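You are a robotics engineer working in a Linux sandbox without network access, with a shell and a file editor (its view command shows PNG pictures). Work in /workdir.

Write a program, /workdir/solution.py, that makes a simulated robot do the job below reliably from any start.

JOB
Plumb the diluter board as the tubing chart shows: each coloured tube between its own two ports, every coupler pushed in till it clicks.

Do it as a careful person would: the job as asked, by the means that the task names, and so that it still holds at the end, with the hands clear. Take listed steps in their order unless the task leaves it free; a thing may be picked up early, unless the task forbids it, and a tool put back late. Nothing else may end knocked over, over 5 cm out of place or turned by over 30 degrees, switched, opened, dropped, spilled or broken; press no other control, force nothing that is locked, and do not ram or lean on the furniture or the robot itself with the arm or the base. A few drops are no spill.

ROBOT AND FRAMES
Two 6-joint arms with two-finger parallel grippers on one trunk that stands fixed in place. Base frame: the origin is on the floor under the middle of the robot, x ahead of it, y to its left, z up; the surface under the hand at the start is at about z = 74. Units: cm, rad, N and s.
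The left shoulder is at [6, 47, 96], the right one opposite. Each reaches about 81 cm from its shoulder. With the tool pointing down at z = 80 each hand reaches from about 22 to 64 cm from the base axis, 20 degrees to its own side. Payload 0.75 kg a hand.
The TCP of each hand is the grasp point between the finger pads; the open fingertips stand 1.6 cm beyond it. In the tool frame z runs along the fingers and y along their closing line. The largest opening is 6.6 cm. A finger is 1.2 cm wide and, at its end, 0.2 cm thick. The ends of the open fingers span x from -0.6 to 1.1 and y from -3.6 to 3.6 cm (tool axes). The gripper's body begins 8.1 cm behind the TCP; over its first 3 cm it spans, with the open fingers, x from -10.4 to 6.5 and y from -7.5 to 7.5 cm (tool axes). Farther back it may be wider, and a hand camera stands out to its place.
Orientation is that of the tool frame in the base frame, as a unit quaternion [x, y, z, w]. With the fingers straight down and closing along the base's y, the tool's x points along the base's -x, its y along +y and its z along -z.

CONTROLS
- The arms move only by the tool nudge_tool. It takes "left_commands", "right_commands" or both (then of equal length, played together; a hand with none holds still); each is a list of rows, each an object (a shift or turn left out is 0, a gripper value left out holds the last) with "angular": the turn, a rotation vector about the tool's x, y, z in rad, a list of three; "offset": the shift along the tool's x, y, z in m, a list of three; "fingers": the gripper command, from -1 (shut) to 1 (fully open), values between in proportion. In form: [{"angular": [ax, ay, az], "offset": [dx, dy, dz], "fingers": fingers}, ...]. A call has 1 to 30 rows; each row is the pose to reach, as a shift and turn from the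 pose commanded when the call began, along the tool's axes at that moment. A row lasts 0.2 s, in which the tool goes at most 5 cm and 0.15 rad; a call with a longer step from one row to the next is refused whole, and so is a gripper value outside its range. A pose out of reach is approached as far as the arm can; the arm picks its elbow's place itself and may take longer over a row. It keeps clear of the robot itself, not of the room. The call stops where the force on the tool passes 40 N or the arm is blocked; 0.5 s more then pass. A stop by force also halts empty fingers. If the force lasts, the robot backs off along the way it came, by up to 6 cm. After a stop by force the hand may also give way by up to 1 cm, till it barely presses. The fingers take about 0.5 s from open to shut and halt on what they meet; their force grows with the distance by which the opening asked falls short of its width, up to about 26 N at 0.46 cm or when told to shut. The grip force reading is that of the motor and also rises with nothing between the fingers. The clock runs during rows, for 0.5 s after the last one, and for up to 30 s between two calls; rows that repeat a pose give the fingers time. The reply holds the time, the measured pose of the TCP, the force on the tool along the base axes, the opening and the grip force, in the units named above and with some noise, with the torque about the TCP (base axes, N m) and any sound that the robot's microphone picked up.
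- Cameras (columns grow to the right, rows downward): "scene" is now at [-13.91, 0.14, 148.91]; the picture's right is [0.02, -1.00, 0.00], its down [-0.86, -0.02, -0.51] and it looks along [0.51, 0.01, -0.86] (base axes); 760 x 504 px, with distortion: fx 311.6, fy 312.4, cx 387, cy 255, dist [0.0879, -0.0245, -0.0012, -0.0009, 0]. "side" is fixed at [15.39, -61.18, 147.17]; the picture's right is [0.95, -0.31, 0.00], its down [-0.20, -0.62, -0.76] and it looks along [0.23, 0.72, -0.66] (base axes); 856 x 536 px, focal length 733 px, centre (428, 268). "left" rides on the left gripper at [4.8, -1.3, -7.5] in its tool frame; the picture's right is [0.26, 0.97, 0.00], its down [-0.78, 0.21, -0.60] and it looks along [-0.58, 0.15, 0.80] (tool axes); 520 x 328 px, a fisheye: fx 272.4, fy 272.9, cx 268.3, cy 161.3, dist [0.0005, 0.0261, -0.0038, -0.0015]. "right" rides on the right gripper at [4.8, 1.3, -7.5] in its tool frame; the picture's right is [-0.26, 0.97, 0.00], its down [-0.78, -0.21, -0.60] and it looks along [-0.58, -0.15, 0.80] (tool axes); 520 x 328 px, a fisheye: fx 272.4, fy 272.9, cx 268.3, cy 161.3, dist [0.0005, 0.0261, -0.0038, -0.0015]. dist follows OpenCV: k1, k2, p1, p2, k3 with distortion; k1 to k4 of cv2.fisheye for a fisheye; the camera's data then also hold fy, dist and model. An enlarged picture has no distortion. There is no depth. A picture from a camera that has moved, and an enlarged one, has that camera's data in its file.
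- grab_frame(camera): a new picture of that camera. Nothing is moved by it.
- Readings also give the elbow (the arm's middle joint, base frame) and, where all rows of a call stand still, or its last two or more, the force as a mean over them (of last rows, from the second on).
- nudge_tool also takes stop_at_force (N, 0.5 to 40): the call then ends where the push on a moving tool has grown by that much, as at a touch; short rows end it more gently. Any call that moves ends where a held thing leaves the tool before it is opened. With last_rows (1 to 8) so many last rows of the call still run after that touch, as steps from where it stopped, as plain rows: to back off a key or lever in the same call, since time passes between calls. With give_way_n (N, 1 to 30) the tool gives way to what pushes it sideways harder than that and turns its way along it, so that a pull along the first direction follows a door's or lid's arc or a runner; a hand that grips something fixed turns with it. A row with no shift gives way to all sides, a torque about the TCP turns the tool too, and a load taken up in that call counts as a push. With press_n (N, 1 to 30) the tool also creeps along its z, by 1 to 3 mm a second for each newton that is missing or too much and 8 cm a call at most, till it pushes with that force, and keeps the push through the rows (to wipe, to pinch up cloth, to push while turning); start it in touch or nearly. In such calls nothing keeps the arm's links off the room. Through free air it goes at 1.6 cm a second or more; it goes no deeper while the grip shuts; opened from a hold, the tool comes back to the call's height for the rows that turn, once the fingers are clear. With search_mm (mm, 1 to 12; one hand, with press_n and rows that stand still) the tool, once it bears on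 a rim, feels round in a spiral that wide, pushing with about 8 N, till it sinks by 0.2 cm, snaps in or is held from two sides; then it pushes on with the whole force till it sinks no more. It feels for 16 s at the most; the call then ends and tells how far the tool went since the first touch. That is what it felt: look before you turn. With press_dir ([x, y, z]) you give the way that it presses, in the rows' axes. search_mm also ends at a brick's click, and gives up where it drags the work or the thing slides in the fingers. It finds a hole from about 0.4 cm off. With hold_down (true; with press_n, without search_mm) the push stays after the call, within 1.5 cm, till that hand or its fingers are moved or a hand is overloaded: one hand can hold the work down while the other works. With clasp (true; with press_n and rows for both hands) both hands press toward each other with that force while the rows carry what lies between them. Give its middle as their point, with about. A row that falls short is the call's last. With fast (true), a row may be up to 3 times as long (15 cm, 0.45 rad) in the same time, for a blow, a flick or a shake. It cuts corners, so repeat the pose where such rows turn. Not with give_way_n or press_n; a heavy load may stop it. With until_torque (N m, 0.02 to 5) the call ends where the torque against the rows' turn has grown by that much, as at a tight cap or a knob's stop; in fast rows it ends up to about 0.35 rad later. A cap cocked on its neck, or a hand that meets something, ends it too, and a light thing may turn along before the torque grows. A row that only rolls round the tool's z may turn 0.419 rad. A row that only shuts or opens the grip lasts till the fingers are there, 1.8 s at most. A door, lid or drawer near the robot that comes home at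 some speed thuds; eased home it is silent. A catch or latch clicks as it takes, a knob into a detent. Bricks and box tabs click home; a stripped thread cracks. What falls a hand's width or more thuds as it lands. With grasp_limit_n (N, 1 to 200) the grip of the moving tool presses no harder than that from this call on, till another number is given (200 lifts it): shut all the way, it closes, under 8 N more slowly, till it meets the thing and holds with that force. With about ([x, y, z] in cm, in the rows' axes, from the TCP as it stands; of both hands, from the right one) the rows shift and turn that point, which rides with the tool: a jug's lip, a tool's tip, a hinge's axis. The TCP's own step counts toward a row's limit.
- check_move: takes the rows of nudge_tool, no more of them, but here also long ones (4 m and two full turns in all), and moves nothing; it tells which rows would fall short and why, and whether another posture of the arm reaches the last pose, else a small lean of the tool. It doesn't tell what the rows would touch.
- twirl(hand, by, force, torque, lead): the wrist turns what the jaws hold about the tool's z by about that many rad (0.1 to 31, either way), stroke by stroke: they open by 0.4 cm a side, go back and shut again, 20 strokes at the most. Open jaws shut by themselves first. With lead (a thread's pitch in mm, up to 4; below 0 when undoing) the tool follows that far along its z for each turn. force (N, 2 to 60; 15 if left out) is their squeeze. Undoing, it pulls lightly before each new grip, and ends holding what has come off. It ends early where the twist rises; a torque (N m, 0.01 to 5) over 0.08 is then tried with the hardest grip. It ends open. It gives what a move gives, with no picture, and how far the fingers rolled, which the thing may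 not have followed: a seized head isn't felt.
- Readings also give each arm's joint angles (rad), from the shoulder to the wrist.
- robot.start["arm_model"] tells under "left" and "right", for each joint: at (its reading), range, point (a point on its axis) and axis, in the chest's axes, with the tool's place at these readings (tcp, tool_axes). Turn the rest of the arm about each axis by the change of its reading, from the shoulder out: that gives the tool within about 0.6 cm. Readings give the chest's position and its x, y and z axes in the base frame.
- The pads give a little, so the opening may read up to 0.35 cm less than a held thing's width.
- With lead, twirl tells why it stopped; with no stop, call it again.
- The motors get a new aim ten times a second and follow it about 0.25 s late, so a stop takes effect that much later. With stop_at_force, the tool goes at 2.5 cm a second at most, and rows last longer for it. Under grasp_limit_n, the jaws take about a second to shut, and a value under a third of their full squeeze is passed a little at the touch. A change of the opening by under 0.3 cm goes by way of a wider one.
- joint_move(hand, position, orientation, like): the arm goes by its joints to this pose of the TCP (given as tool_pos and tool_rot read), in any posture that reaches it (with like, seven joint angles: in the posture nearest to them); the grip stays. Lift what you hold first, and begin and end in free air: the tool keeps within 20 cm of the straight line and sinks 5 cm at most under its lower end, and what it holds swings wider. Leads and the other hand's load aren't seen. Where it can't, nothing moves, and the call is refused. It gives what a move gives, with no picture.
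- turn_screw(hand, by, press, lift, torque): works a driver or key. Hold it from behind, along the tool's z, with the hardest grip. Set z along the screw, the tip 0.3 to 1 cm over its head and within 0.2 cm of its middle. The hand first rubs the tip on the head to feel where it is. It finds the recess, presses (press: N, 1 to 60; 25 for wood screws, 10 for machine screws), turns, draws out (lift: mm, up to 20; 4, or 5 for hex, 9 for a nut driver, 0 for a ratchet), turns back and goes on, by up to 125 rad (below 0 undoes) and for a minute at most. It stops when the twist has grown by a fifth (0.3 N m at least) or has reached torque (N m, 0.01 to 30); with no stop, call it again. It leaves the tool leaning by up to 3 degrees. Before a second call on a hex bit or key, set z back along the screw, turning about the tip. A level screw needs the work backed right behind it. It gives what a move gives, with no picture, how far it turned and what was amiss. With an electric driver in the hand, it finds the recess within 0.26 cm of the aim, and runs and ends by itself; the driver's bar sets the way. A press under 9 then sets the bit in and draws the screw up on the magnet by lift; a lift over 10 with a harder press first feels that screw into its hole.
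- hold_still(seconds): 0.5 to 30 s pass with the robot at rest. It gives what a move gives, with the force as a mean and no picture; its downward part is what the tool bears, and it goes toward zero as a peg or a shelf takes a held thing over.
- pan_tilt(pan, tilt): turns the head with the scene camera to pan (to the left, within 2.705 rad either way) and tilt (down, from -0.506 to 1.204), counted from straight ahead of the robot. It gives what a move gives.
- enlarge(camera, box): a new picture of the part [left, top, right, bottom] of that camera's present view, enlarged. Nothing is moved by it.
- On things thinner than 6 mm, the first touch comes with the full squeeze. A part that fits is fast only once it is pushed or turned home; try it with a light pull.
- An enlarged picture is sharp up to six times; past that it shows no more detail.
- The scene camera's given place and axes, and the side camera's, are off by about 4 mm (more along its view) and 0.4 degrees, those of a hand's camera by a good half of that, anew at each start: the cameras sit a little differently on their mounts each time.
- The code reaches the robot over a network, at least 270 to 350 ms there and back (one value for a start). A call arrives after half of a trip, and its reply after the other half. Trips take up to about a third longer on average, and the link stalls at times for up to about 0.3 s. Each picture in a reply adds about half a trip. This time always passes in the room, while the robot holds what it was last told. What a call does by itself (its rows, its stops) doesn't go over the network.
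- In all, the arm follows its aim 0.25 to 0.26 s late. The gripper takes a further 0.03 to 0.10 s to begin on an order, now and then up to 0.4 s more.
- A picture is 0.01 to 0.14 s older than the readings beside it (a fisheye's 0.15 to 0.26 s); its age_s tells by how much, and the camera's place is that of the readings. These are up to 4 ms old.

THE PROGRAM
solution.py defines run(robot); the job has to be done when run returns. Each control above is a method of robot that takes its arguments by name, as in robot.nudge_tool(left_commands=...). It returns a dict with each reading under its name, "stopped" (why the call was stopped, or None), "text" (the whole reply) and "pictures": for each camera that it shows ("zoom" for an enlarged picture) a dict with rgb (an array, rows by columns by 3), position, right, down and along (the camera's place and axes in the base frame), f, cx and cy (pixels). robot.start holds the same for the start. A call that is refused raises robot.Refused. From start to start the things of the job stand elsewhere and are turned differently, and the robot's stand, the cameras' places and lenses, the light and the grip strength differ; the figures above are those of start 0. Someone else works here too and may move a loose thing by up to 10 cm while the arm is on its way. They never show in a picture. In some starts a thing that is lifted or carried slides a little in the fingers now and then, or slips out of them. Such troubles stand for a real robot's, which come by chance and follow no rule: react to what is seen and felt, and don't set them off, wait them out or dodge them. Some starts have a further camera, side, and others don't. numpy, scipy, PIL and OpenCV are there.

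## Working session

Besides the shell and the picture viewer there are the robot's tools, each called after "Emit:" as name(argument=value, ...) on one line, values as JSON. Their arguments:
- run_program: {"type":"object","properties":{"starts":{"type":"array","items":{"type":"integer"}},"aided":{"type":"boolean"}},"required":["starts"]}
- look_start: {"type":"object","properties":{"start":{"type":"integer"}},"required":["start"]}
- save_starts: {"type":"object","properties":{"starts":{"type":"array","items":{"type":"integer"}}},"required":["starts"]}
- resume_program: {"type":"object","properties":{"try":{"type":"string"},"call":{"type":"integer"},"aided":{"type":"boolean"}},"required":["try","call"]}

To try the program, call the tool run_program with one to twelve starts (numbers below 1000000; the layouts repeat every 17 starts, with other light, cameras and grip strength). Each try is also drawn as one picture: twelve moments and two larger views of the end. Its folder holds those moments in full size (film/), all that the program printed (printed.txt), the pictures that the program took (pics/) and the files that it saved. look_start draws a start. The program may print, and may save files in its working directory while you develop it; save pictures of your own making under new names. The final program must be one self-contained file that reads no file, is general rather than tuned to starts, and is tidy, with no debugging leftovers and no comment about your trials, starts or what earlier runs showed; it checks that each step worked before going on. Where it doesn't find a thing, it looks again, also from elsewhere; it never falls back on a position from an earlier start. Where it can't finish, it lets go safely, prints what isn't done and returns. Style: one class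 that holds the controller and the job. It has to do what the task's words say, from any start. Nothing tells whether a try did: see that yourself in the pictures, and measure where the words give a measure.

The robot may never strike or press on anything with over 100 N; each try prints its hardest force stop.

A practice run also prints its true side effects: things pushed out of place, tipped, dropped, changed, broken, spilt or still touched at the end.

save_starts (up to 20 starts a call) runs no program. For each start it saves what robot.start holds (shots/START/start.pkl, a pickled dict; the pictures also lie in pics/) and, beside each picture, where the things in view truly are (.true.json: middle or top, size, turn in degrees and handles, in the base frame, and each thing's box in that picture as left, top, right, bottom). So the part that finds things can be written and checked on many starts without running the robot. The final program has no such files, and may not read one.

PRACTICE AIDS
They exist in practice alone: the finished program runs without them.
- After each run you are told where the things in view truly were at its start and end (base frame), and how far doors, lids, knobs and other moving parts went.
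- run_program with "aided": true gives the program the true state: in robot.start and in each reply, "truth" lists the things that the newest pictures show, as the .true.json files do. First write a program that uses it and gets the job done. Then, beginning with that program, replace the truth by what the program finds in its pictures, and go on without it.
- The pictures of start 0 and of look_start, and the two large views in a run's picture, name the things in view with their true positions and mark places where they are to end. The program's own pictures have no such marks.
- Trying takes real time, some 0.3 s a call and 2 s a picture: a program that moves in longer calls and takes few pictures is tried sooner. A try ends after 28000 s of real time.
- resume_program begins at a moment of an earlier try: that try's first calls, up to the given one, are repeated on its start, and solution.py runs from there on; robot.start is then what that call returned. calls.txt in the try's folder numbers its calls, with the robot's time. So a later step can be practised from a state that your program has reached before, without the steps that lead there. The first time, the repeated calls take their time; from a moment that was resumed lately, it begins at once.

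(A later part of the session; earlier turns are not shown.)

```bash
cd /workdir && ls . src dev runs && wc -l src/* && cat src/a_geom.py src/b_vision.py
```

```text
.:
dev
pics
runs
shots
solution.py
src
start0
view

dev:
base.py
cam.py
col.py
e1.py
e2.py
e3.py
e4.py
e5.py
e6.py
e7.py
env.py
fr.py
kin.py
logs.py
m.py
p1.py
sv1.py
t1.py
t2.py
t3.py
t4.py

runs:
002_start0
003_start0
004_start0
005_start0
006_start0
007_start0
008_start0
009_start0
010_start1
010_start11
010_start13
010_start3
010_start4
010_start7
010_start8
010_start9

src:
a_geom.py
b_vision.py
c_plan.py
d_job.py
  186 src/a_geom.py
  348 src/b_vision.py
  126 src/c_plan.py
  563 src/d_job.py
 1223 total
"""Plumb the diluter board as its tubing chart shows.

Lengths are in cm and angles in rad. A pose is a 4 x 4 matrix in the base frame. A coupler is
a pair (centre, axis), its axis pointing from the tube to the steel stem.
"""
import functools
import itertools

import cv2
import numpy as np
from scipy.optimize import linear_sum_assignment
from scipy.spatial import cKDTree
from scipy.spatial.distance import cdist
from scipy.spatial.transform import Rotation

UP = np.array([0.0, 0.0, 1.0])
SIDE = {"left": 1, "right": -1}
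TABLE_Z = 74.0

# The board, in its own frame (x away from the robot, y to the left, z as in the base frame).
PORTS = {
    "splitter A": (3.2, 19.0), "splitter B": (-3.2, 19.0),
    "filter in": (4.8, 6.0), "filter out": (4.8, -6.0),
    "capillary in": (-4.4, 12.0), "capillary out": (-4.4, 2.5),
    "valve in": (-4.4, -4.0), "valve out": (-4.4, -12.0),
    "mixer A": (3.2, -19.0), "mixer B": (-3.2, -19.0),
}
PORT_XY = np.array(list(PORTS.values()))
PORT_Z = 78.1
RING_RADIUS = 0.83


# ---------------------------------------------------------------- geometry

def unit(vector):
    vector = np.asarray(vector, float)
    return vector / np.linalg.norm(vector, axis=-1, keepdims=True)


def distance(a, b):
    return float(np.linalg.norm(np.subtract(a, b)))


def angle_between(a, b):
    return float(np.arccos(np.clip(unit(a) @ unit(b), -1, 1)))


def level(heading):
    return np.array([np.cos(heading), np.sin(heading), 0.0])


def heading_of(vector):
    return float(np.arctan2(vector[1], vector[0]))


def wrapped(angle):
    return (angle + np.pi) % (2 * np.pi) - np.pi


def turn(rotvec):
    return cv2.Rodrigues(np.asarray(rotvec, float))[0]


def rotvec_of(pose):
    return Rotation.from_matrix(pose[:3, :3]).as_rotvec()


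def axes(z, x):
    """The rotation with this z axis whose x axis is nearest to x."""
    z = unit(z)
    x = unit(x - z * np.dot(x, z))
    return np.column_stack([x, np.cross(z, x), z])


def pose_of(position, rotation):
    pose = np.eye(4)
    pose[:3, :3], pose[:3, 3] = rotation, position
    return pose


def shifted(pose, shift):
    return pose_of(pose[:3, 3] + shift, pose[:3, :3])


def inverse(pose):
    return pose_of(-pose[:3, :3].T @ pose[:3, 3], pose[:3, :3].T)


def carry(pose, points):
    return np.asarray(points, float) @ pose[:3, :3].T + pose[:3, 3]


def straight(start, end, stride=3.0, swing=0.1):
    """Evenly spaced poses from start (left out) to end."""
    shift, spin = end[:3, 3] - start[:3, 3], rotvec_of(inverse(start) @ end)
    count = int(max(np.linalg.norm(shift) / stride, np.linalg.norm(spin) / swing)) + 1
    return [pose_of(start[:3, 3] + shift * part, start[:3, :3] @ turn(spin * part))
            for part in np.arange(1, count + 1) / count]


# ---------------------------------------------------------------- the arms

UPPER_ARM, FOREARM, HAND = np.hypot(30, 6), 30.0, 20.0
ELBOW_OFFSET = np.arctan2(6, 30)
FLANGE = np.array([[0.0, 0, 1], [0, 1, 0], [-1, 0, 0]])
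JOINTS_LOW = np.array([-2.9, -1.7, 0.15, -2.85, 0.25, -2.9])
JOINTS_HIGH = np.array([2.9, 1.17, 2.95, 2.85, 2.1, 2.9])


def shoulder(hand):
    return np.array([6.0, 47.0 * SIDE[hand], 96.0])


def tool_at(hand, joints):
    """Forward kinematics."""
    sign = -SIDE[hand]
    swivel = turn([0, 0, sign * joints[0]])
    elbow = shoulder(hand) + swivel @ turn([0, joints[1] + ELBOW_OFFSET, 0]) @ UP * UPPER_ARM
    forearm = swivel @ turn([0, joints[1] + joints[2] - np.pi / 2, 0])
    flange = (forearm @ turn([sign * joints[3], 0, 0]) @ turn([0, joints[4], 0])
              @ turn([sign * joints[5], 0, 0]))
    return pose_of(elbow + forearm[:, 0] * FOREARM + flange[:, 0] * HAND, flange @ FLANGE)


def joints_for(hand, pose):
    """Inverse kinematics, elbow up and wrist unflipped; beyond reach the arm is stretched."""
    sign = -SIDE[hand]
    wrist = pose[:3, 3] - pose[:3, 2] * HAND - shoulder(hand)
    span = np.linalg.norm(wrist)
    swivel, rise = heading_of(wrist), np.arcsin(wrist[2] / span)
    difference = UPPER_ARM ** 2 - FOREARM ** 2
    upper = rise + np.arccos(np.clip((span ** 2 + difference) / (2 * UPPER_ARM * span), -1, 1))
    fore = np.arccos(np.clip((span ** 2 - difference) / (2 * FOREARM * span), -1, 1)) - rise
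    lift = np.pi / 2 - upper - ELBOW_OFFSET
    rest = (turn([0, 0, swivel]) @ turn([0, fore, 0])).T @ pose[:3, :3] @ FLANGE.T
    return np.array([sign * swivel, lift, fore + np.pi / 2 - lift,
                     sign * np.arctan2(rest[1, 0], -rest[2, 0]),
                     np.arccos(np.clip(rest[0, 0], -1, 1)),
                     sign * np.arctan2(rest[0, 1], rest[0, 2])])


def joint_margin(joints):
    return float(np.min(np.minimum(joints - JOINTS_LOW, JOINTS_HIGH - joints)))


def by_joints(hand, start, end):
    """Poses from start (left out) to end, the joints turning in proportion."""
    first, last = joints_for(hand, start), joints_for(hand, end)
    count = int(np.abs(last - first).max() / 0.1) + 1
    while True:
        path = [tool_at(hand, joints) for joints in np.linspace(first, last, count + 1)]
        if all(len(straight(a, b, 4.0, 0.11)) == 1 for a, b in zip(path, path[1:])):
            return path[1:]
        count += max(1, count // 8)


# ---------------------------------------------------------------- cameras

def camera_pose(picture):
    left, _, right = np.linalg.svd(
        np.column_stack([picture["right"], picture["down"], picture["along"]]))
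    return pose_of(picture["position"], left @ right)


def project(picture, points):
    """Pixels of base-frame points, as the picture would show them without distortion."""
    local = carry(picture["view"], points)
    depth = np.maximum(local[..., 2:], 0.1)
    return local[..., :2] / depth * picture["f"] + [picture["cx"], picture["cy"]]


def sight(picture, pixels):
    """Unit directions, in the base frame, in which the camera sees these pixels."""
    flat = (np.asarray(pixels, float) - [picture["cx"], picture["cy"]]) / picture["f"]
    local = np.concatenate([flat, np.ones_like(flat[..., :1])], axis=-1)
    return unit(local @ picture["view"][:3, :3])


def at_height(picture, pixels, z):
    rays = sight(picture, pixels)
    return picture["eye"] + rays * (z - picture["eye"][2]) / rays[..., 2:]


def sample(image, pixels):
    return cv2.remap(image, pixels.astype(np.float32), None, cv2.INTER_LINEAR,
                     borderMode=cv2.BORDER_REPLICATE)


# ---------------------------------------------------------------- looking

HUES = {"blue": 220, "green": 139, "red": 2, "yellow": 47}
COLOURS = (*HUES, "black")


def ramp(values, zero, one):
    return np.clip((values - zero) / (one - zero), 0, 1)


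def grey_cast(rgb):
    """The colour that this camera gives to the grey things that fill most of its view."""
    pixels = cv2.blur(rgb.astype(np.float32), (5, 5))[::4, ::4].reshape(-1, 3)
    pixels = pixels[(pixels.min(axis=1) > 35) & (pixels.max(axis=1) < 245)]
    return np.median(pixels / pixels.mean(axis=1, keepdims=True), axis=0)


def develop(shot, place, cast=None):
    """An enlarged picture, taken from this place, with its colour cast taken out."""
    cast = grey_cast(shot["rgb"]) if cast is None else cast
    rgb = cv2.GaussianBlur((shot["rgb"] / cast / 255).astype(np.float32), (0, 0), 0.7)
    return {"rgb": rgb, "hsv": cv2.cvtColor(rgb, cv2.COLOR_RGB2HSV), "cast": cast,
            "shade": np.log(rgb.mean(axis=2) + 0.03),
            "eye": place[:3, 3], "view": inverse(place),
            "f": shot["f"], "cx": shot["cx"], "cy": shot["cy"]}


def disc(radius):
    return cv2.getStructuringElement(cv2.MORPH_ELLIPSE, (2 * int(radius) + 1,) * 2)


def likeness(picture, colour, depth):
    """For each pixel, from 0 to 1, how much it looks like a tube of this colour at this depth."""
    hue, saturation, value = cv2.split(picture["hsv"])
    if colour in HUES:
        off_hue = np.abs((hue - HUES[colour] + 180) % 360 - 180)
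        slack = 10 if colour == "yellow" else 24
        return ramp(off_hue, slack, slack / 2) * ramp(saturation, 0.3, 0.5)
    span = 2 * int(2.2 * picture["f"] / depth) + 1
    around = cv2.morphologyEx(cv2.medianBlur(value, 5), cv2.MORPH_CLOSE,
                              np.ones((span, span), np.uint8))
    dark = ramp(value / (around + 0.01), 0.72, 0.45)
    dark = cv2.morphologyEx(dark, cv2.MORPH_CLOSE, disc(max(1, 0.15 * picture["f"] / depth)))
    return dark * ramp(saturation * value / (around + 0.01), 0.25, 0.12)


def cover(picture, bodies):
    """A mask of what these convex bodies, each a set of points, hide in the picture."""
    mask = np.zeros(picture["shade"].shape, np.uint8)
    for points in bodies:
        pixels = np.clip(project(picture, points), -9999, 9999).astype(np.int32)
        cv2.fillConvexPoly(mask, cv2.convexHull(pixels), 1)
    return mask.astype(np.float32)


def climb(score, trials, step, rounds=10):
    """The best parameters, and their score, found by scattering ever closer round the best."""
    random = np.random.default_rng(0)
    for _ in range(rounds):
        best = trials[np.argsort(-score(trials))[:8]]
        scatter = random.normal(size=(len(best), 40, len(step))) * step
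        trials = np.concatenate([best, (best[:, None] + scatter).reshape(-1, len(step))])
        step = step * 0.8
    scores = score(trials)
    return trials[scores.argmax()], float(scores.max())


def fit_edges(picture, outline, start, spread, reach, hidden=None):
    """Lay a model's outline on the picture's edges, keeping within spread of start.

    outline(parameters) gives points and their outward directions. Returns the parameters and
    the share of the points in view that ended on an edge."""
    spread = np.asarray(spread, float)
    parameters = np.array(start, float)
    height, width = picture["shade"].shape
    for window in np.geomspace(max(reach, 2.5), 2.5, 6):
        points, outward = outline(parameters)
        pixels = project(picture, points)
        normals = unit(project(picture, points + 0.01 * outward) - pixels)
        steps = np.arange(-np.ceil(window) - 1, np.ceil(window) + 1.1, 0.25)
        across = pixels[:, None] + steps[:, None] * normals[:, None]
        sideways = normals[:, None, ::-1] * [1, -1]
        profile = sum(sample(picture["rgb"], across + side * sideways) for side in (-1.5, 0, 1.5))
        slope = np.linalg.norm(profile[:, 8:] - profile[:, :-8], axis=2)
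        slope /= profile.mean(axis=(1, 2))[:, None] + 0.15
        steps = steps[4:-4]
        peak = (slope * np.exp(-0.5 * (steps / window) ** 2)).argmax(axis=1)
        strength = slope[np.arange(len(peak)), peak]
        crest = np.maximum(slope - 0.6 * strength[:, None], 0)
        crest *= np.abs(steps - steps[peak][:, None]) < 2
        misses = (crest * steps).sum(axis=1) / (crest.sum(axis=1) + 1e-9)
        seen = ((pixels > 2) & (pixels < [width - 3, height - 3])).all(axis=1)
        if hidden is not None:
            seen &= sample(hidden, pixels[None])[0] < 0.5
        trust = seen * ramp(strength, 0.06, 0.3)
        gradient = np.column_stack([
            ((project(picture, outline(parameters + nudge)[0]) - pixels) * normals).sum(axis=1)
            for nudge in np.diag(spread * 1e-3)]) * 1e3
        change = np.zeros(len(spread))
        for scale in (window, window / 2, window / 4):
            weights = 2 * trust / (1 + ((misses - gradient @ change) / scale) ** 2) ** 2
            change = np.linalg.solve(
                gradient.T * weights @ gradient + np.eye(len(spread)),
                gradient.T @ (weights * misses) - (parameters - start) / spread)
        parameters = parameters + change * spread
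    on_edge = (np.abs(misses - gradient @ change) < 1.2) & (trust > 0.2)
    return parameters, on_edge.sum() / max(seen.sum(), 0.4 * len(seen))


# A coupler's profile, as (place along its axis, radius).
BARREL, STEM = 0.74, 0.28
FRONT_RIM = np.array([(0.62, BARREL), (0.7, 0.66)])
REAR_RIM = np.array([(-1.7, BARREL), (-2.1, 0.49)])
TIP = 2.1


def silhouette(eye, centres, axis, stem=False):
    """Points on the outlines of couplers seen from eye, and the outward direction at each."""
    to_eye = eye - centres
    along = (to_eye * axis).sum(axis=-1, keepdims=True)
    away = np.maximum(np.linalg.norm(to_eye - along * axis, axis=-1, keepdims=True), 1.5)
    sideways = np.cross(axis, to_eye) / away
    lengthways = axis * np.linalg.norm(to_eye, axis=-1, keepdims=True) / away
    sides = [(place, BARREL) for place in np.linspace(-1.6, 0.55, 12)]
    if stem:
        sides += [(place, STEM) for place in np.linspace(1.0, 1.7, 5)]
    points, outward = [], []
    for place, radius in sides:
        for sign in (1, -1):
            points.append(centres + place * axis
                          + sign * sideways * radius / np.sqrt(1 - (radius / away) ** 2))
            outward.append(sign * sideways)
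    for rim, end, offsets in ((FRONT_RIM, 1, (0.36, 0.43, 0.5, 0.57)), (REAR_RIM, -1, (0.37, 0.44))):
        for offset in offsets:
            bulge = np.sqrt(rim[:, 1] ** 2 - offset ** 2) * np.sign(end * (rim[:, 0] - along))
            places = along + (rim[:, 0] - along) * away / (away - bulge)
            place = end * (end * places).max(axis=-1, keepdims=True)
            for sign in (1, -1):
                points.append(centres + place * axis + sign * offset * sideways)
                outward.append(end * lengthways)
    return np.stack(points, axis=-2), np.stack(outward, axis=-2)


def coupler_scores(picture, like, centres, axis, gap, hidden=None):
    """How well couplers at these places match the likeness image: 1 at best, 0 for no match."""
    def look(points):
        pixels = project(picture, points)
        seen = 1 if hidden is None else 1 - sample(hidden, pixels)
        return sample(like, pixels) * seen + 0.3 * (1 - seen)

    points, outward = silhouette(picture["eye"], centres, axis)
    contrast = look(points - gap * outward) - look(points + gap * outward)
    spine = look(centres[:, None] + np.array([-3.0, -2.5, -1.5, -0.7, 0.1, 1.7])[:, None]
                 * axis[:, None])
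    return 0.7 * contrast.mean(axis=1) + spine @ [0.075, 0.075, 0.05, 0.05, 0.05, -0.15]


def fit_coupler(picture, colour, centre, axis, reach, lean, hidden=None):
    """Find a coupler within reach (cm) and lean (rad) of a guess in a close picture.

    Returns its centre, its axis and how sure that is, from 0 to 1."""
    frame = axes(centre - picture["eye"], axis)
    tilts = axes(axis, frame[:, 1])[:, :2]
    depth = distance(centre, picture["eye"])
    like = likeness(picture, colour, depth)

    def placed(parameters):
        return (centre + parameters[..., :3] @ frame.T,
                unit(axis + parameters[..., 3:] @ tilts.T))

    def score(gap):
        return lambda trials: (coupler_scores(picture, like, *placed(trials), gap, hidden)
                               - 0.02 * ((trials / spread) ** 2).sum(axis=1))

    spread = np.array([reach, reach, min(reach, 2.0), lean, lean])
    trials = np.random.default_rng(0).uniform(-1, 1, (int(400 + 1500 * reach ** 2), 5)) * spread
    step = np.array([0.15, 0.15, 0.4, 0.08, 0.1])
    rough, _ = climb(score(0.25), trials, step, 6)
    rough, match = climb(score(0.1), rough[None], step / 2)
    fine, on_edge = fit_edges(
        picture, lambda parameters: silhouette(picture["eye"], *placed(parameters), stem=True),
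        rough, [0.2, 0.2, 0.6, 0.1, 0.15], 0.08 * picture["f"] / depth, hidden)
    return *placed(fine), match, on_edge


def circle(radius, count):
    angles = np.arange(count) * 2 * np.pi / count
    return radius * np.column_stack([np.cos(angles), np.sin(angles), np.zeros(count)])


def ring_scores(picture, centres):
    """How much darker than the block round it a port's ring at each of these places would be."""
    def shade(radius):
        return sample(picture["shade"], project(picture, centres[:, None] + circle(radius, 16)))

    return np.tanh(2 * (shade(1.02) - shade(0.66))).mean(axis=1)


def fit_port(picture, centre, reach, hidden=None):
    """Find a port's ring within reach of a guess. Returns its centre and how sure that is."""
    frame = axes(centre - picture["eye"], UP)
    spread = np.array([reach, reach, min(reach, 1.5)])
    trials = np.random.default_rng(0).uniform(-1, 1, (int(400 + 2500 * reach ** 2), 3)) * spread
    rough, match = climb(
        lambda trials: (ring_scores(picture, centre + trials @ frame.T)
                        - 0.03 * ((trials / spread) ** 2).sum(axis=1)),
        trials, np.array([0.06, 0.1, 0.5]))
    rim = circle(1, 64)

    def outline(parameters):
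        outward = rim @ turn([*parameters[3:], 0]).T
        return centre + frame @ parameters[:3] + RING_RADIUS * outward, outward

    fine, on_edge = fit_edges(picture, outline, [*rough, 0, 0], [0.2, 0.2, 1.0, 0.06, 0.06],
                              0.1 * picture["f"] / distance(centre, picture["eye"]), hidden)
    return centre + frame @ fine[:3], turn([*fine[3:], 0]) @ UP, match, on_edge


def board_pose(parameters):
    return pose_of([parameters[0], parameters[1], 0], turn([0, 0, parameters[2]]))


def find_board(picture):
    """The board's pose, from the pattern of its ten rings, and how clearly they show."""
    cell = 0.25
    xs, ys = np.arange(25, 80, cell), np.arange(-45, 45, cell)
    grid = np.stack(np.meshgrid(xs, ys, [PORT_Z], indexing="ij"), axis=-1)[:, :, 0]
    rings = np.stack([ring_scores(picture, row) for row in grid]).astype(np.float32)

    def score(trials):
        places = (trials[:, :1] + 1j * trials[:, 1:2]
                  + np.exp(1j * trials[:, 2:]) * (PORT_XY @ [1, 1j]))
        cells = np.stack([places.imag - ys[0], places.real - xs[0]], axis=-1) / cell
        return sample(rings, cells).mean(axis=1)

    peaks = np.argwhere((rings == cv2.dilate(rings, disc(4))) & (rings > 0.25))
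    peaks = peaks[np.argsort(-rings[tuple(peaks.T)])[:80]]
    if len(peaks) < 5:
        return np.eye(4), 0.0
    trials = np.array([[*(grid[tuple(peak)][:2] - turn([0, 0, yaw])[:2, :2] @ port), yaw]
                       for peak in peaks for port in PORT_XY[4:8]
                       for yaw in np.arange(-0.6, 0.61, 0.02)])
    best, match = climb(score, trials, np.array([0.15, 0.15, 0.01]))
    return board_pose(best), match


def finger_points(opening, sign, back, x, y):
    """Points of a finger, back from its end: x from -1 to 1 across it, y from 0 to 1 outward."""
    back, x, y = np.broadcast_arrays(back, x, y)
    thickness = (1 - y) * 0.088 * back + y * (0.17 + 0.29 * back)
    return np.stack([x * (0.55 + 0.27 * back), sign * (opening / 2 + thickness), 1.6 - back], axis=-1)


def finger_cover(picture, tool, opening):
    corners = np.meshgrid([0, 6.0], [-1, 1], [0, 1])
    return cover(picture, [carry(tool, finger_points(opening, sign, *corners).reshape(-1, 3))
                           for sign in (1, -1)])


def fit_fingers(picture, tool, opening):
    """How far the fingers seem to lie from their place, in tool axes, and how sure that is."""
    back, across = np.linspace(0.15, 1.6, 10), np.linspace(-0.75, 0.75, 10)
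    points = np.concatenate([finger_points(opening, sign, *edge) for sign in (1, -1)
                             for edge in ((back, 1, 1), (back, -1, 0), (0, across, 0))])
    outward = np.repeat(unit([direction for sign in (1, -1) for direction in
                              ((1, 0.3 * sign, 0.8), (0, -sign, 0), (0, -sign, 0))]), 10, axis=0)

    def score(trials):
        outside, inside = (sample(picture["shade"], project(
            picture, carry(tool, points + gap * outward + trials[:, None]))) for gap in (0.1, -0.1))
        return np.tanh(2 * (outside - inside)).mean(axis=1)

    rough, _ = climb(score, np.random.default_rng(0).uniform(-1, 1, (4000, 3)), np.full(3, 0.1))
    return fit_edges(picture, lambda shift: (carry(tool, points + shift), outward @ tool[:3, :3].T),
                     rough, np.full(3, 0.3), 0.06 * picture["f"] / 10)


def thick_spots(like, radius, count):
    """Pixels in the middle of the thickest patches of a likeness image, the thickest first."""
    mean = cv2.GaussianBlur(like, (0, 0), 0.6 * radius)
    spots = np.argwhere((mean == cv2.dilate(mean, disc(2 * radius))) & (mean > 0.35))
    kept = []
    for spot in spots[np.argsort(-mean[tuple(spots.T)])][:50 * count]:
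        if len(kept) < count and all(distance(spot[::-1], other) > 2 * radius for other in kept):
            kept.append(spot[::-1].astype(float))
    return kept


def read_chart(picture, board):
    """The two ports of each colour, as the dots on the chart behind the board show; or None."""
    hue, saturation, _ = cv2.split(cv2.blur(picture["hsv"], (5, 5)))
    field = (np.abs(hue - 42) < 14) & (saturation > 0.14) & (saturation < 0.42)
    field = field * (1 - cover(picture, [carry(board, [(x, y, z) for x in (-60, 9) for y in (-40, 40)
                                                       for z in (TABLE_Z, 75.5)])]))
    field = cv2.morphologyEx(field.astype(np.uint8), cv2.MORPH_OPEN, disc(2))
    contours, _ = cv2.findContours(field, cv2.RETR_EXTERNAL, cv2.CHAIN_APPROX_SIMPLE)
    if not contours:
        return None
    sheet = cv2.fillConvexPoly(np.zeros(field.shape, np.float32),
                               cv2.convexHull(max(contours, key=cv2.contourArea)), 1)
    depth = distance(carry(board, [18, 0, 87]), picture["eye"])
    dots = [dot for colour in COLOURS for dot in
            thick_spots(likeness(picture, colour, depth) * sheet, 0.7 * picture["f"] / depth, 2)]
    if len(dots) != len(PORTS):
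        return None
    dots, pattern = np.array(dots), -PORT_XY[:, ::-1]
    scaled = [(points - points.mean(axis=0)) / points.std(axis=0) * pattern.std(axis=0)
              for points in (dots, pattern)]
    _, order = linear_sum_assignment(cdist(*scaled, "sqeuclidean"))
    mapping, _ = cv2.findHomography(dots, pattern[order])
    if mapping is None or np.abs(
            cv2.perspectiveTransform(dots[None], mapping)[0] - pattern[order]).max() > 1.2:
        return None
    names = np.array(list(PORTS))[order].reshape(-1, 2).tolist()
    return dict(zip(COLOURS, names))


def resting_coupler(picture, like, board, pixel, outward_from=None):
    """The coupler that best explains a thick patch of the overview, and its score.

    It lies flat, or stands on its tip if its tube arches over from the port outward_from."""
    below = carry(inverse(board), at_height(picture, pixel, 76.0))
    floor = 75.2 if (np.abs(below[:2]) < [7.7, 21.5]).all() else TABLE_Z

    def placed(trials):
        heading, dip = trials[..., 2], np.clip(trials[..., 3], 0, 1.5)
        axis = np.stack([np.cos(heading) * np.cos(dip), np.sin(heading) * np.cos(dip),
                         -np.sin(dip)], axis=-1)
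        height = floor + np.maximum(2.8 * np.sin(dip), 1.3 * np.sin(dip) + 0.75 * np.cos(dip))
        return at_height(picture, pixel + trials[..., :2], height[..., None]) + 0.7 * axis, axis

    def score(trials):
        centres, axis = placed(trials)
        if outward_from is None:
            oddness = np.abs(axis[:, 2])
        else:
            usual = 0.6 * unit((centres - outward_from) * [1, 1, 0]) - 0.8 * UP
            oddness = 0.5 * np.linalg.norm(axis - usual, axis=1)
        end_on = ramp(np.abs(axis @ sight(picture, pixel)), 0.9, 1.0)
        return coupler_scores(picture, like, centres, axis, 0.2) - 0.15 * oddness - 0.3 * end_on

    scale = picture["f"] / distance(picture["eye"], carry(board, below))
    trials = np.random.default_rng(0).uniform([-0.5 * scale, -0.5 * scale, -np.pi, -0.5],
                                              [0.5 * scale, 0.5 * scale, np.pi, 1.4], (1000, 4))
    best, match = climb(score, trials, np.array([0.15 * scale, 0.15 * scale, 0.15, 0.15]), 8)
    return placed(best), match
```

```bash
cd /workdir && cat src/c_plan.py
```

```text
# ---------------------------------------------------------------- shapes and ways

GRIP_ANGLE = np.radians(52)     # between the fingers and a coupler that is to be plugged in
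FINGER_CORNER = np.array([0.55, 0.0, 1.6])
HELD_WIDTH, PICK_OPENING, WIDE_OPENING = 1.3, 2.7, 5.0
SEATED_Z, HOVER_Z = 78.85, 82.5
STANDOFF = 0.65                 # of a tube's length: how far a loose end stands from an upright one
DECK_X, DECK_Z = 18.3, 83.0

# The board's parts, as (x from, x to, y from, y to, top).
BOARD_PARTS = np.array(
    [(-8.2, 8.2, -21.8, 21.8, 75.2), (-5.5, 5.2, 17.3, 20.7, PORT_Z),
     (-5.5, 5.2, -20.7, -17.3, PORT_Z), (3.2, 6.4, -4.6, 4.6, 78.4),
     (-5.4, -3.4, -12.0, 12.0, 77.3), (-5.3, -3.5, -8.9, -7.1, 79.2),
     (-0.5, 0.5, 20.7, 23.0, 77.2), (-0.5, 0.5, -23.0, -20.7, 77.2)]
    + [(x - 2.0, x + 1.4, y - 1.5, y + 1.5, PORT_Z) for x, y in PORT_XY if abs(y) < 15])
KNOB = (-4.4, -8.0)


def box_points(low, high, spacing=1.5):
    """Points all over the surface of a box."""
    lines = [np.linspace(a, b, int(np.ceil((b - a) / spacing)) + 1) for a, b in zip(low, high)]
    points = np.stack(np.meshgrid(*lines), axis=-1).reshape(-1, 3)
    return points[((points == low) | (points == high)).any(axis=1)]


@functools.cache
def gripper_points(opening):
    """The surface of a gripper, its cameras and its wrist, in the tool frame."""
    grid = np.meshgrid([0, 0.5, 1, 1.6, 2.4, 3.4, 4.5, 5.6, 6.8, 8], [-1, 0, 1], [0, 1])
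    fingers = [finger_points(opening, sign, *grid).reshape(-1, 3) for sign in (1, -1)]
    return np.concatenate(fingers + [
        box_points((-3.5, -7.5, -10.4), (2.6, 7.5, -8.0)),
        box_points((3.0, -2.4, -11.0), (6.3, 2.4, -7.0)),
        box_points((-11.2, -2.2, -13.8), (-5.0, 2.2, -9.6), 2.1),
        box_points((-3.5, -3.5, -23.0), (3.5, 3.5, -11.0), 2.4)])


@functools.cache
def gripper_tree(opening):
    return cKDTree(gripper_points(opening))


def solid_gaps(points, parts):
    """How far points in the board's frame are from the table, the chart and these parts."""
    x, y, z = np.moveaxis(points, -1, 0)
    gaps = np.minimum(z - TABLE_Z, 11.5 + 0.35 * (z - TABLE_Z) - x)
    low = z < parts[:, 4].max() + 2
    x, y, z = x[low, None], y[low, None], z[low, None]
    beyond = np.stack([np.maximum(parts[:, 0] - x, x - parts[:, 1]),
                       np.maximum(parts[:, 2] - y, y - parts[:, 3]), z - parts[:, 4]])
    outside = np.linalg.norm(np.maximum(beyond, 0), axis=0) + np.minimum(beyond.max(axis=0), 0)
    gaps[low] = np.minimum(gaps[low], outside.min(axis=1))
    return gaps


def arch(first, second, length):
    """Points along a tube whose couplers' centres are this far apart when it lies straight."""
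    part = np.linspace(0, 1, 25)[:, None]
    (start, leave), (end, arrive) = [(centre - TIP * axis, -axis) for centre, axis in (first, second)]
    for handle in np.arange(1.0, length):
        curve = ((1 - part) ** 3 * start + 3 * (1 - part) ** 2 * part * (start + handle * leave)
                 + 3 * (1 - part) * part ** 2 * (end + handle * arrive) + part ** 3 * end)
        if np.linalg.norm(np.diff(curve, axis=0), axis=1).sum() > length - 2 * TIP:
            break
    return curve


def grasp_pose(centre, axis, inward, angle=GRIP_ANGLE):
    """The tool's pose on a coupler, the fingers coming in along inward, at angle to its axis.

    The fingers' ends stay well behind the barrel's front, which has to reach the port."""
    rotation = axes(np.cos(angle) * axis + np.sin(angle) * inward, axis)
    lowest = np.cos(angle) * 2 * FINGER_CORNER[0]
    depth = 0.57 - lowest + 0.25 * ramp(abs(axis[2]), 0.2, 0.6)
    return pose_of(centre - 0.15 * axis + depth * inward - rotation @ FINGER_CORNER, rotation)


def backed_off(grasp, back):
    """The pose from which the fingers slide onto a coupler."""
    return shifted(grasp, back * unit(UP - 2 * grasp[:3, 2]))


def posed_upright(held, centre, heading):
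    """The tool's pose that has the held coupler upright at centre, the fingers on this heading."""
    rotation = axes(-UP, level(heading)) @ axes(held[1], UP).T
    return pose_of(centre - rotation @ held[0], rotation)


def along_line(stops, count):
    """Evenly spaced points on the line through these stops."""
    run = np.concatenate([[0], np.cumsum(np.linalg.norm(np.diff(stops, axis=0), axis=1) + 1e-6)])
    marks = np.linspace(0, run[-1], count)
    return np.column_stack([np.interp(marks, run, column) for column in np.transpose(stops)])


def carrying(start, point, stops, tilt, yaw, timing=(0, 1, 0, 1)):
    """Tool poses that take a point of the tool by the stops, while it tilts and yaws.

    timing gives the shares of the way at which tilting, then yawing, begin and end."""
    stops = np.array([carry(start, point), *stops])
    rate = np.linalg.norm(tilt) / (timing[1] - timing[0]) + abs(yaw) / (timing[3] - timing[2])
    count = int(max(np.linalg.norm(np.diff(stops, axis=0), axis=1).sum() / 2, rate / 0.09)) + 2
    path = []
    for share, place in zip(np.linspace(0, 1, count), along_line(stops, count)):
        rotation = (turn(UP * yaw * ramp(share, *timing[2:]))
                    @ turn(tilt * ramp(share, *timing[:2])) @ start[:3, :3])
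        path.append(pose_of(place - rotation @ point, rotation))
    return path[1:]


def swing_onto(direction, goal):
    """The least turn, as a rotation vector, that takes one direction onto another."""
    normal = np.cross(direction, goal)
    return normal / max(np.linalg.norm(normal), 1e-9) * angle_between(direction, goal)


def trailed(loose, stops, length):
    """Where a tube's loose end comes to stand when the other, upright, goes by the stops."""
    loose = loose[:2]
    for share, held in zip(np.linspace(0, 1, 40), along_line(stops, 40)[:, :2]):
        reach = length * (1 - (1 - STANDOFF) * ramp(share, 0, 0.5))
        loose = held + unit(loose - held) * np.clip(distance(loose, held), 0.55 * length, reach)
    return np.array([*loose, TABLE_Z])
```

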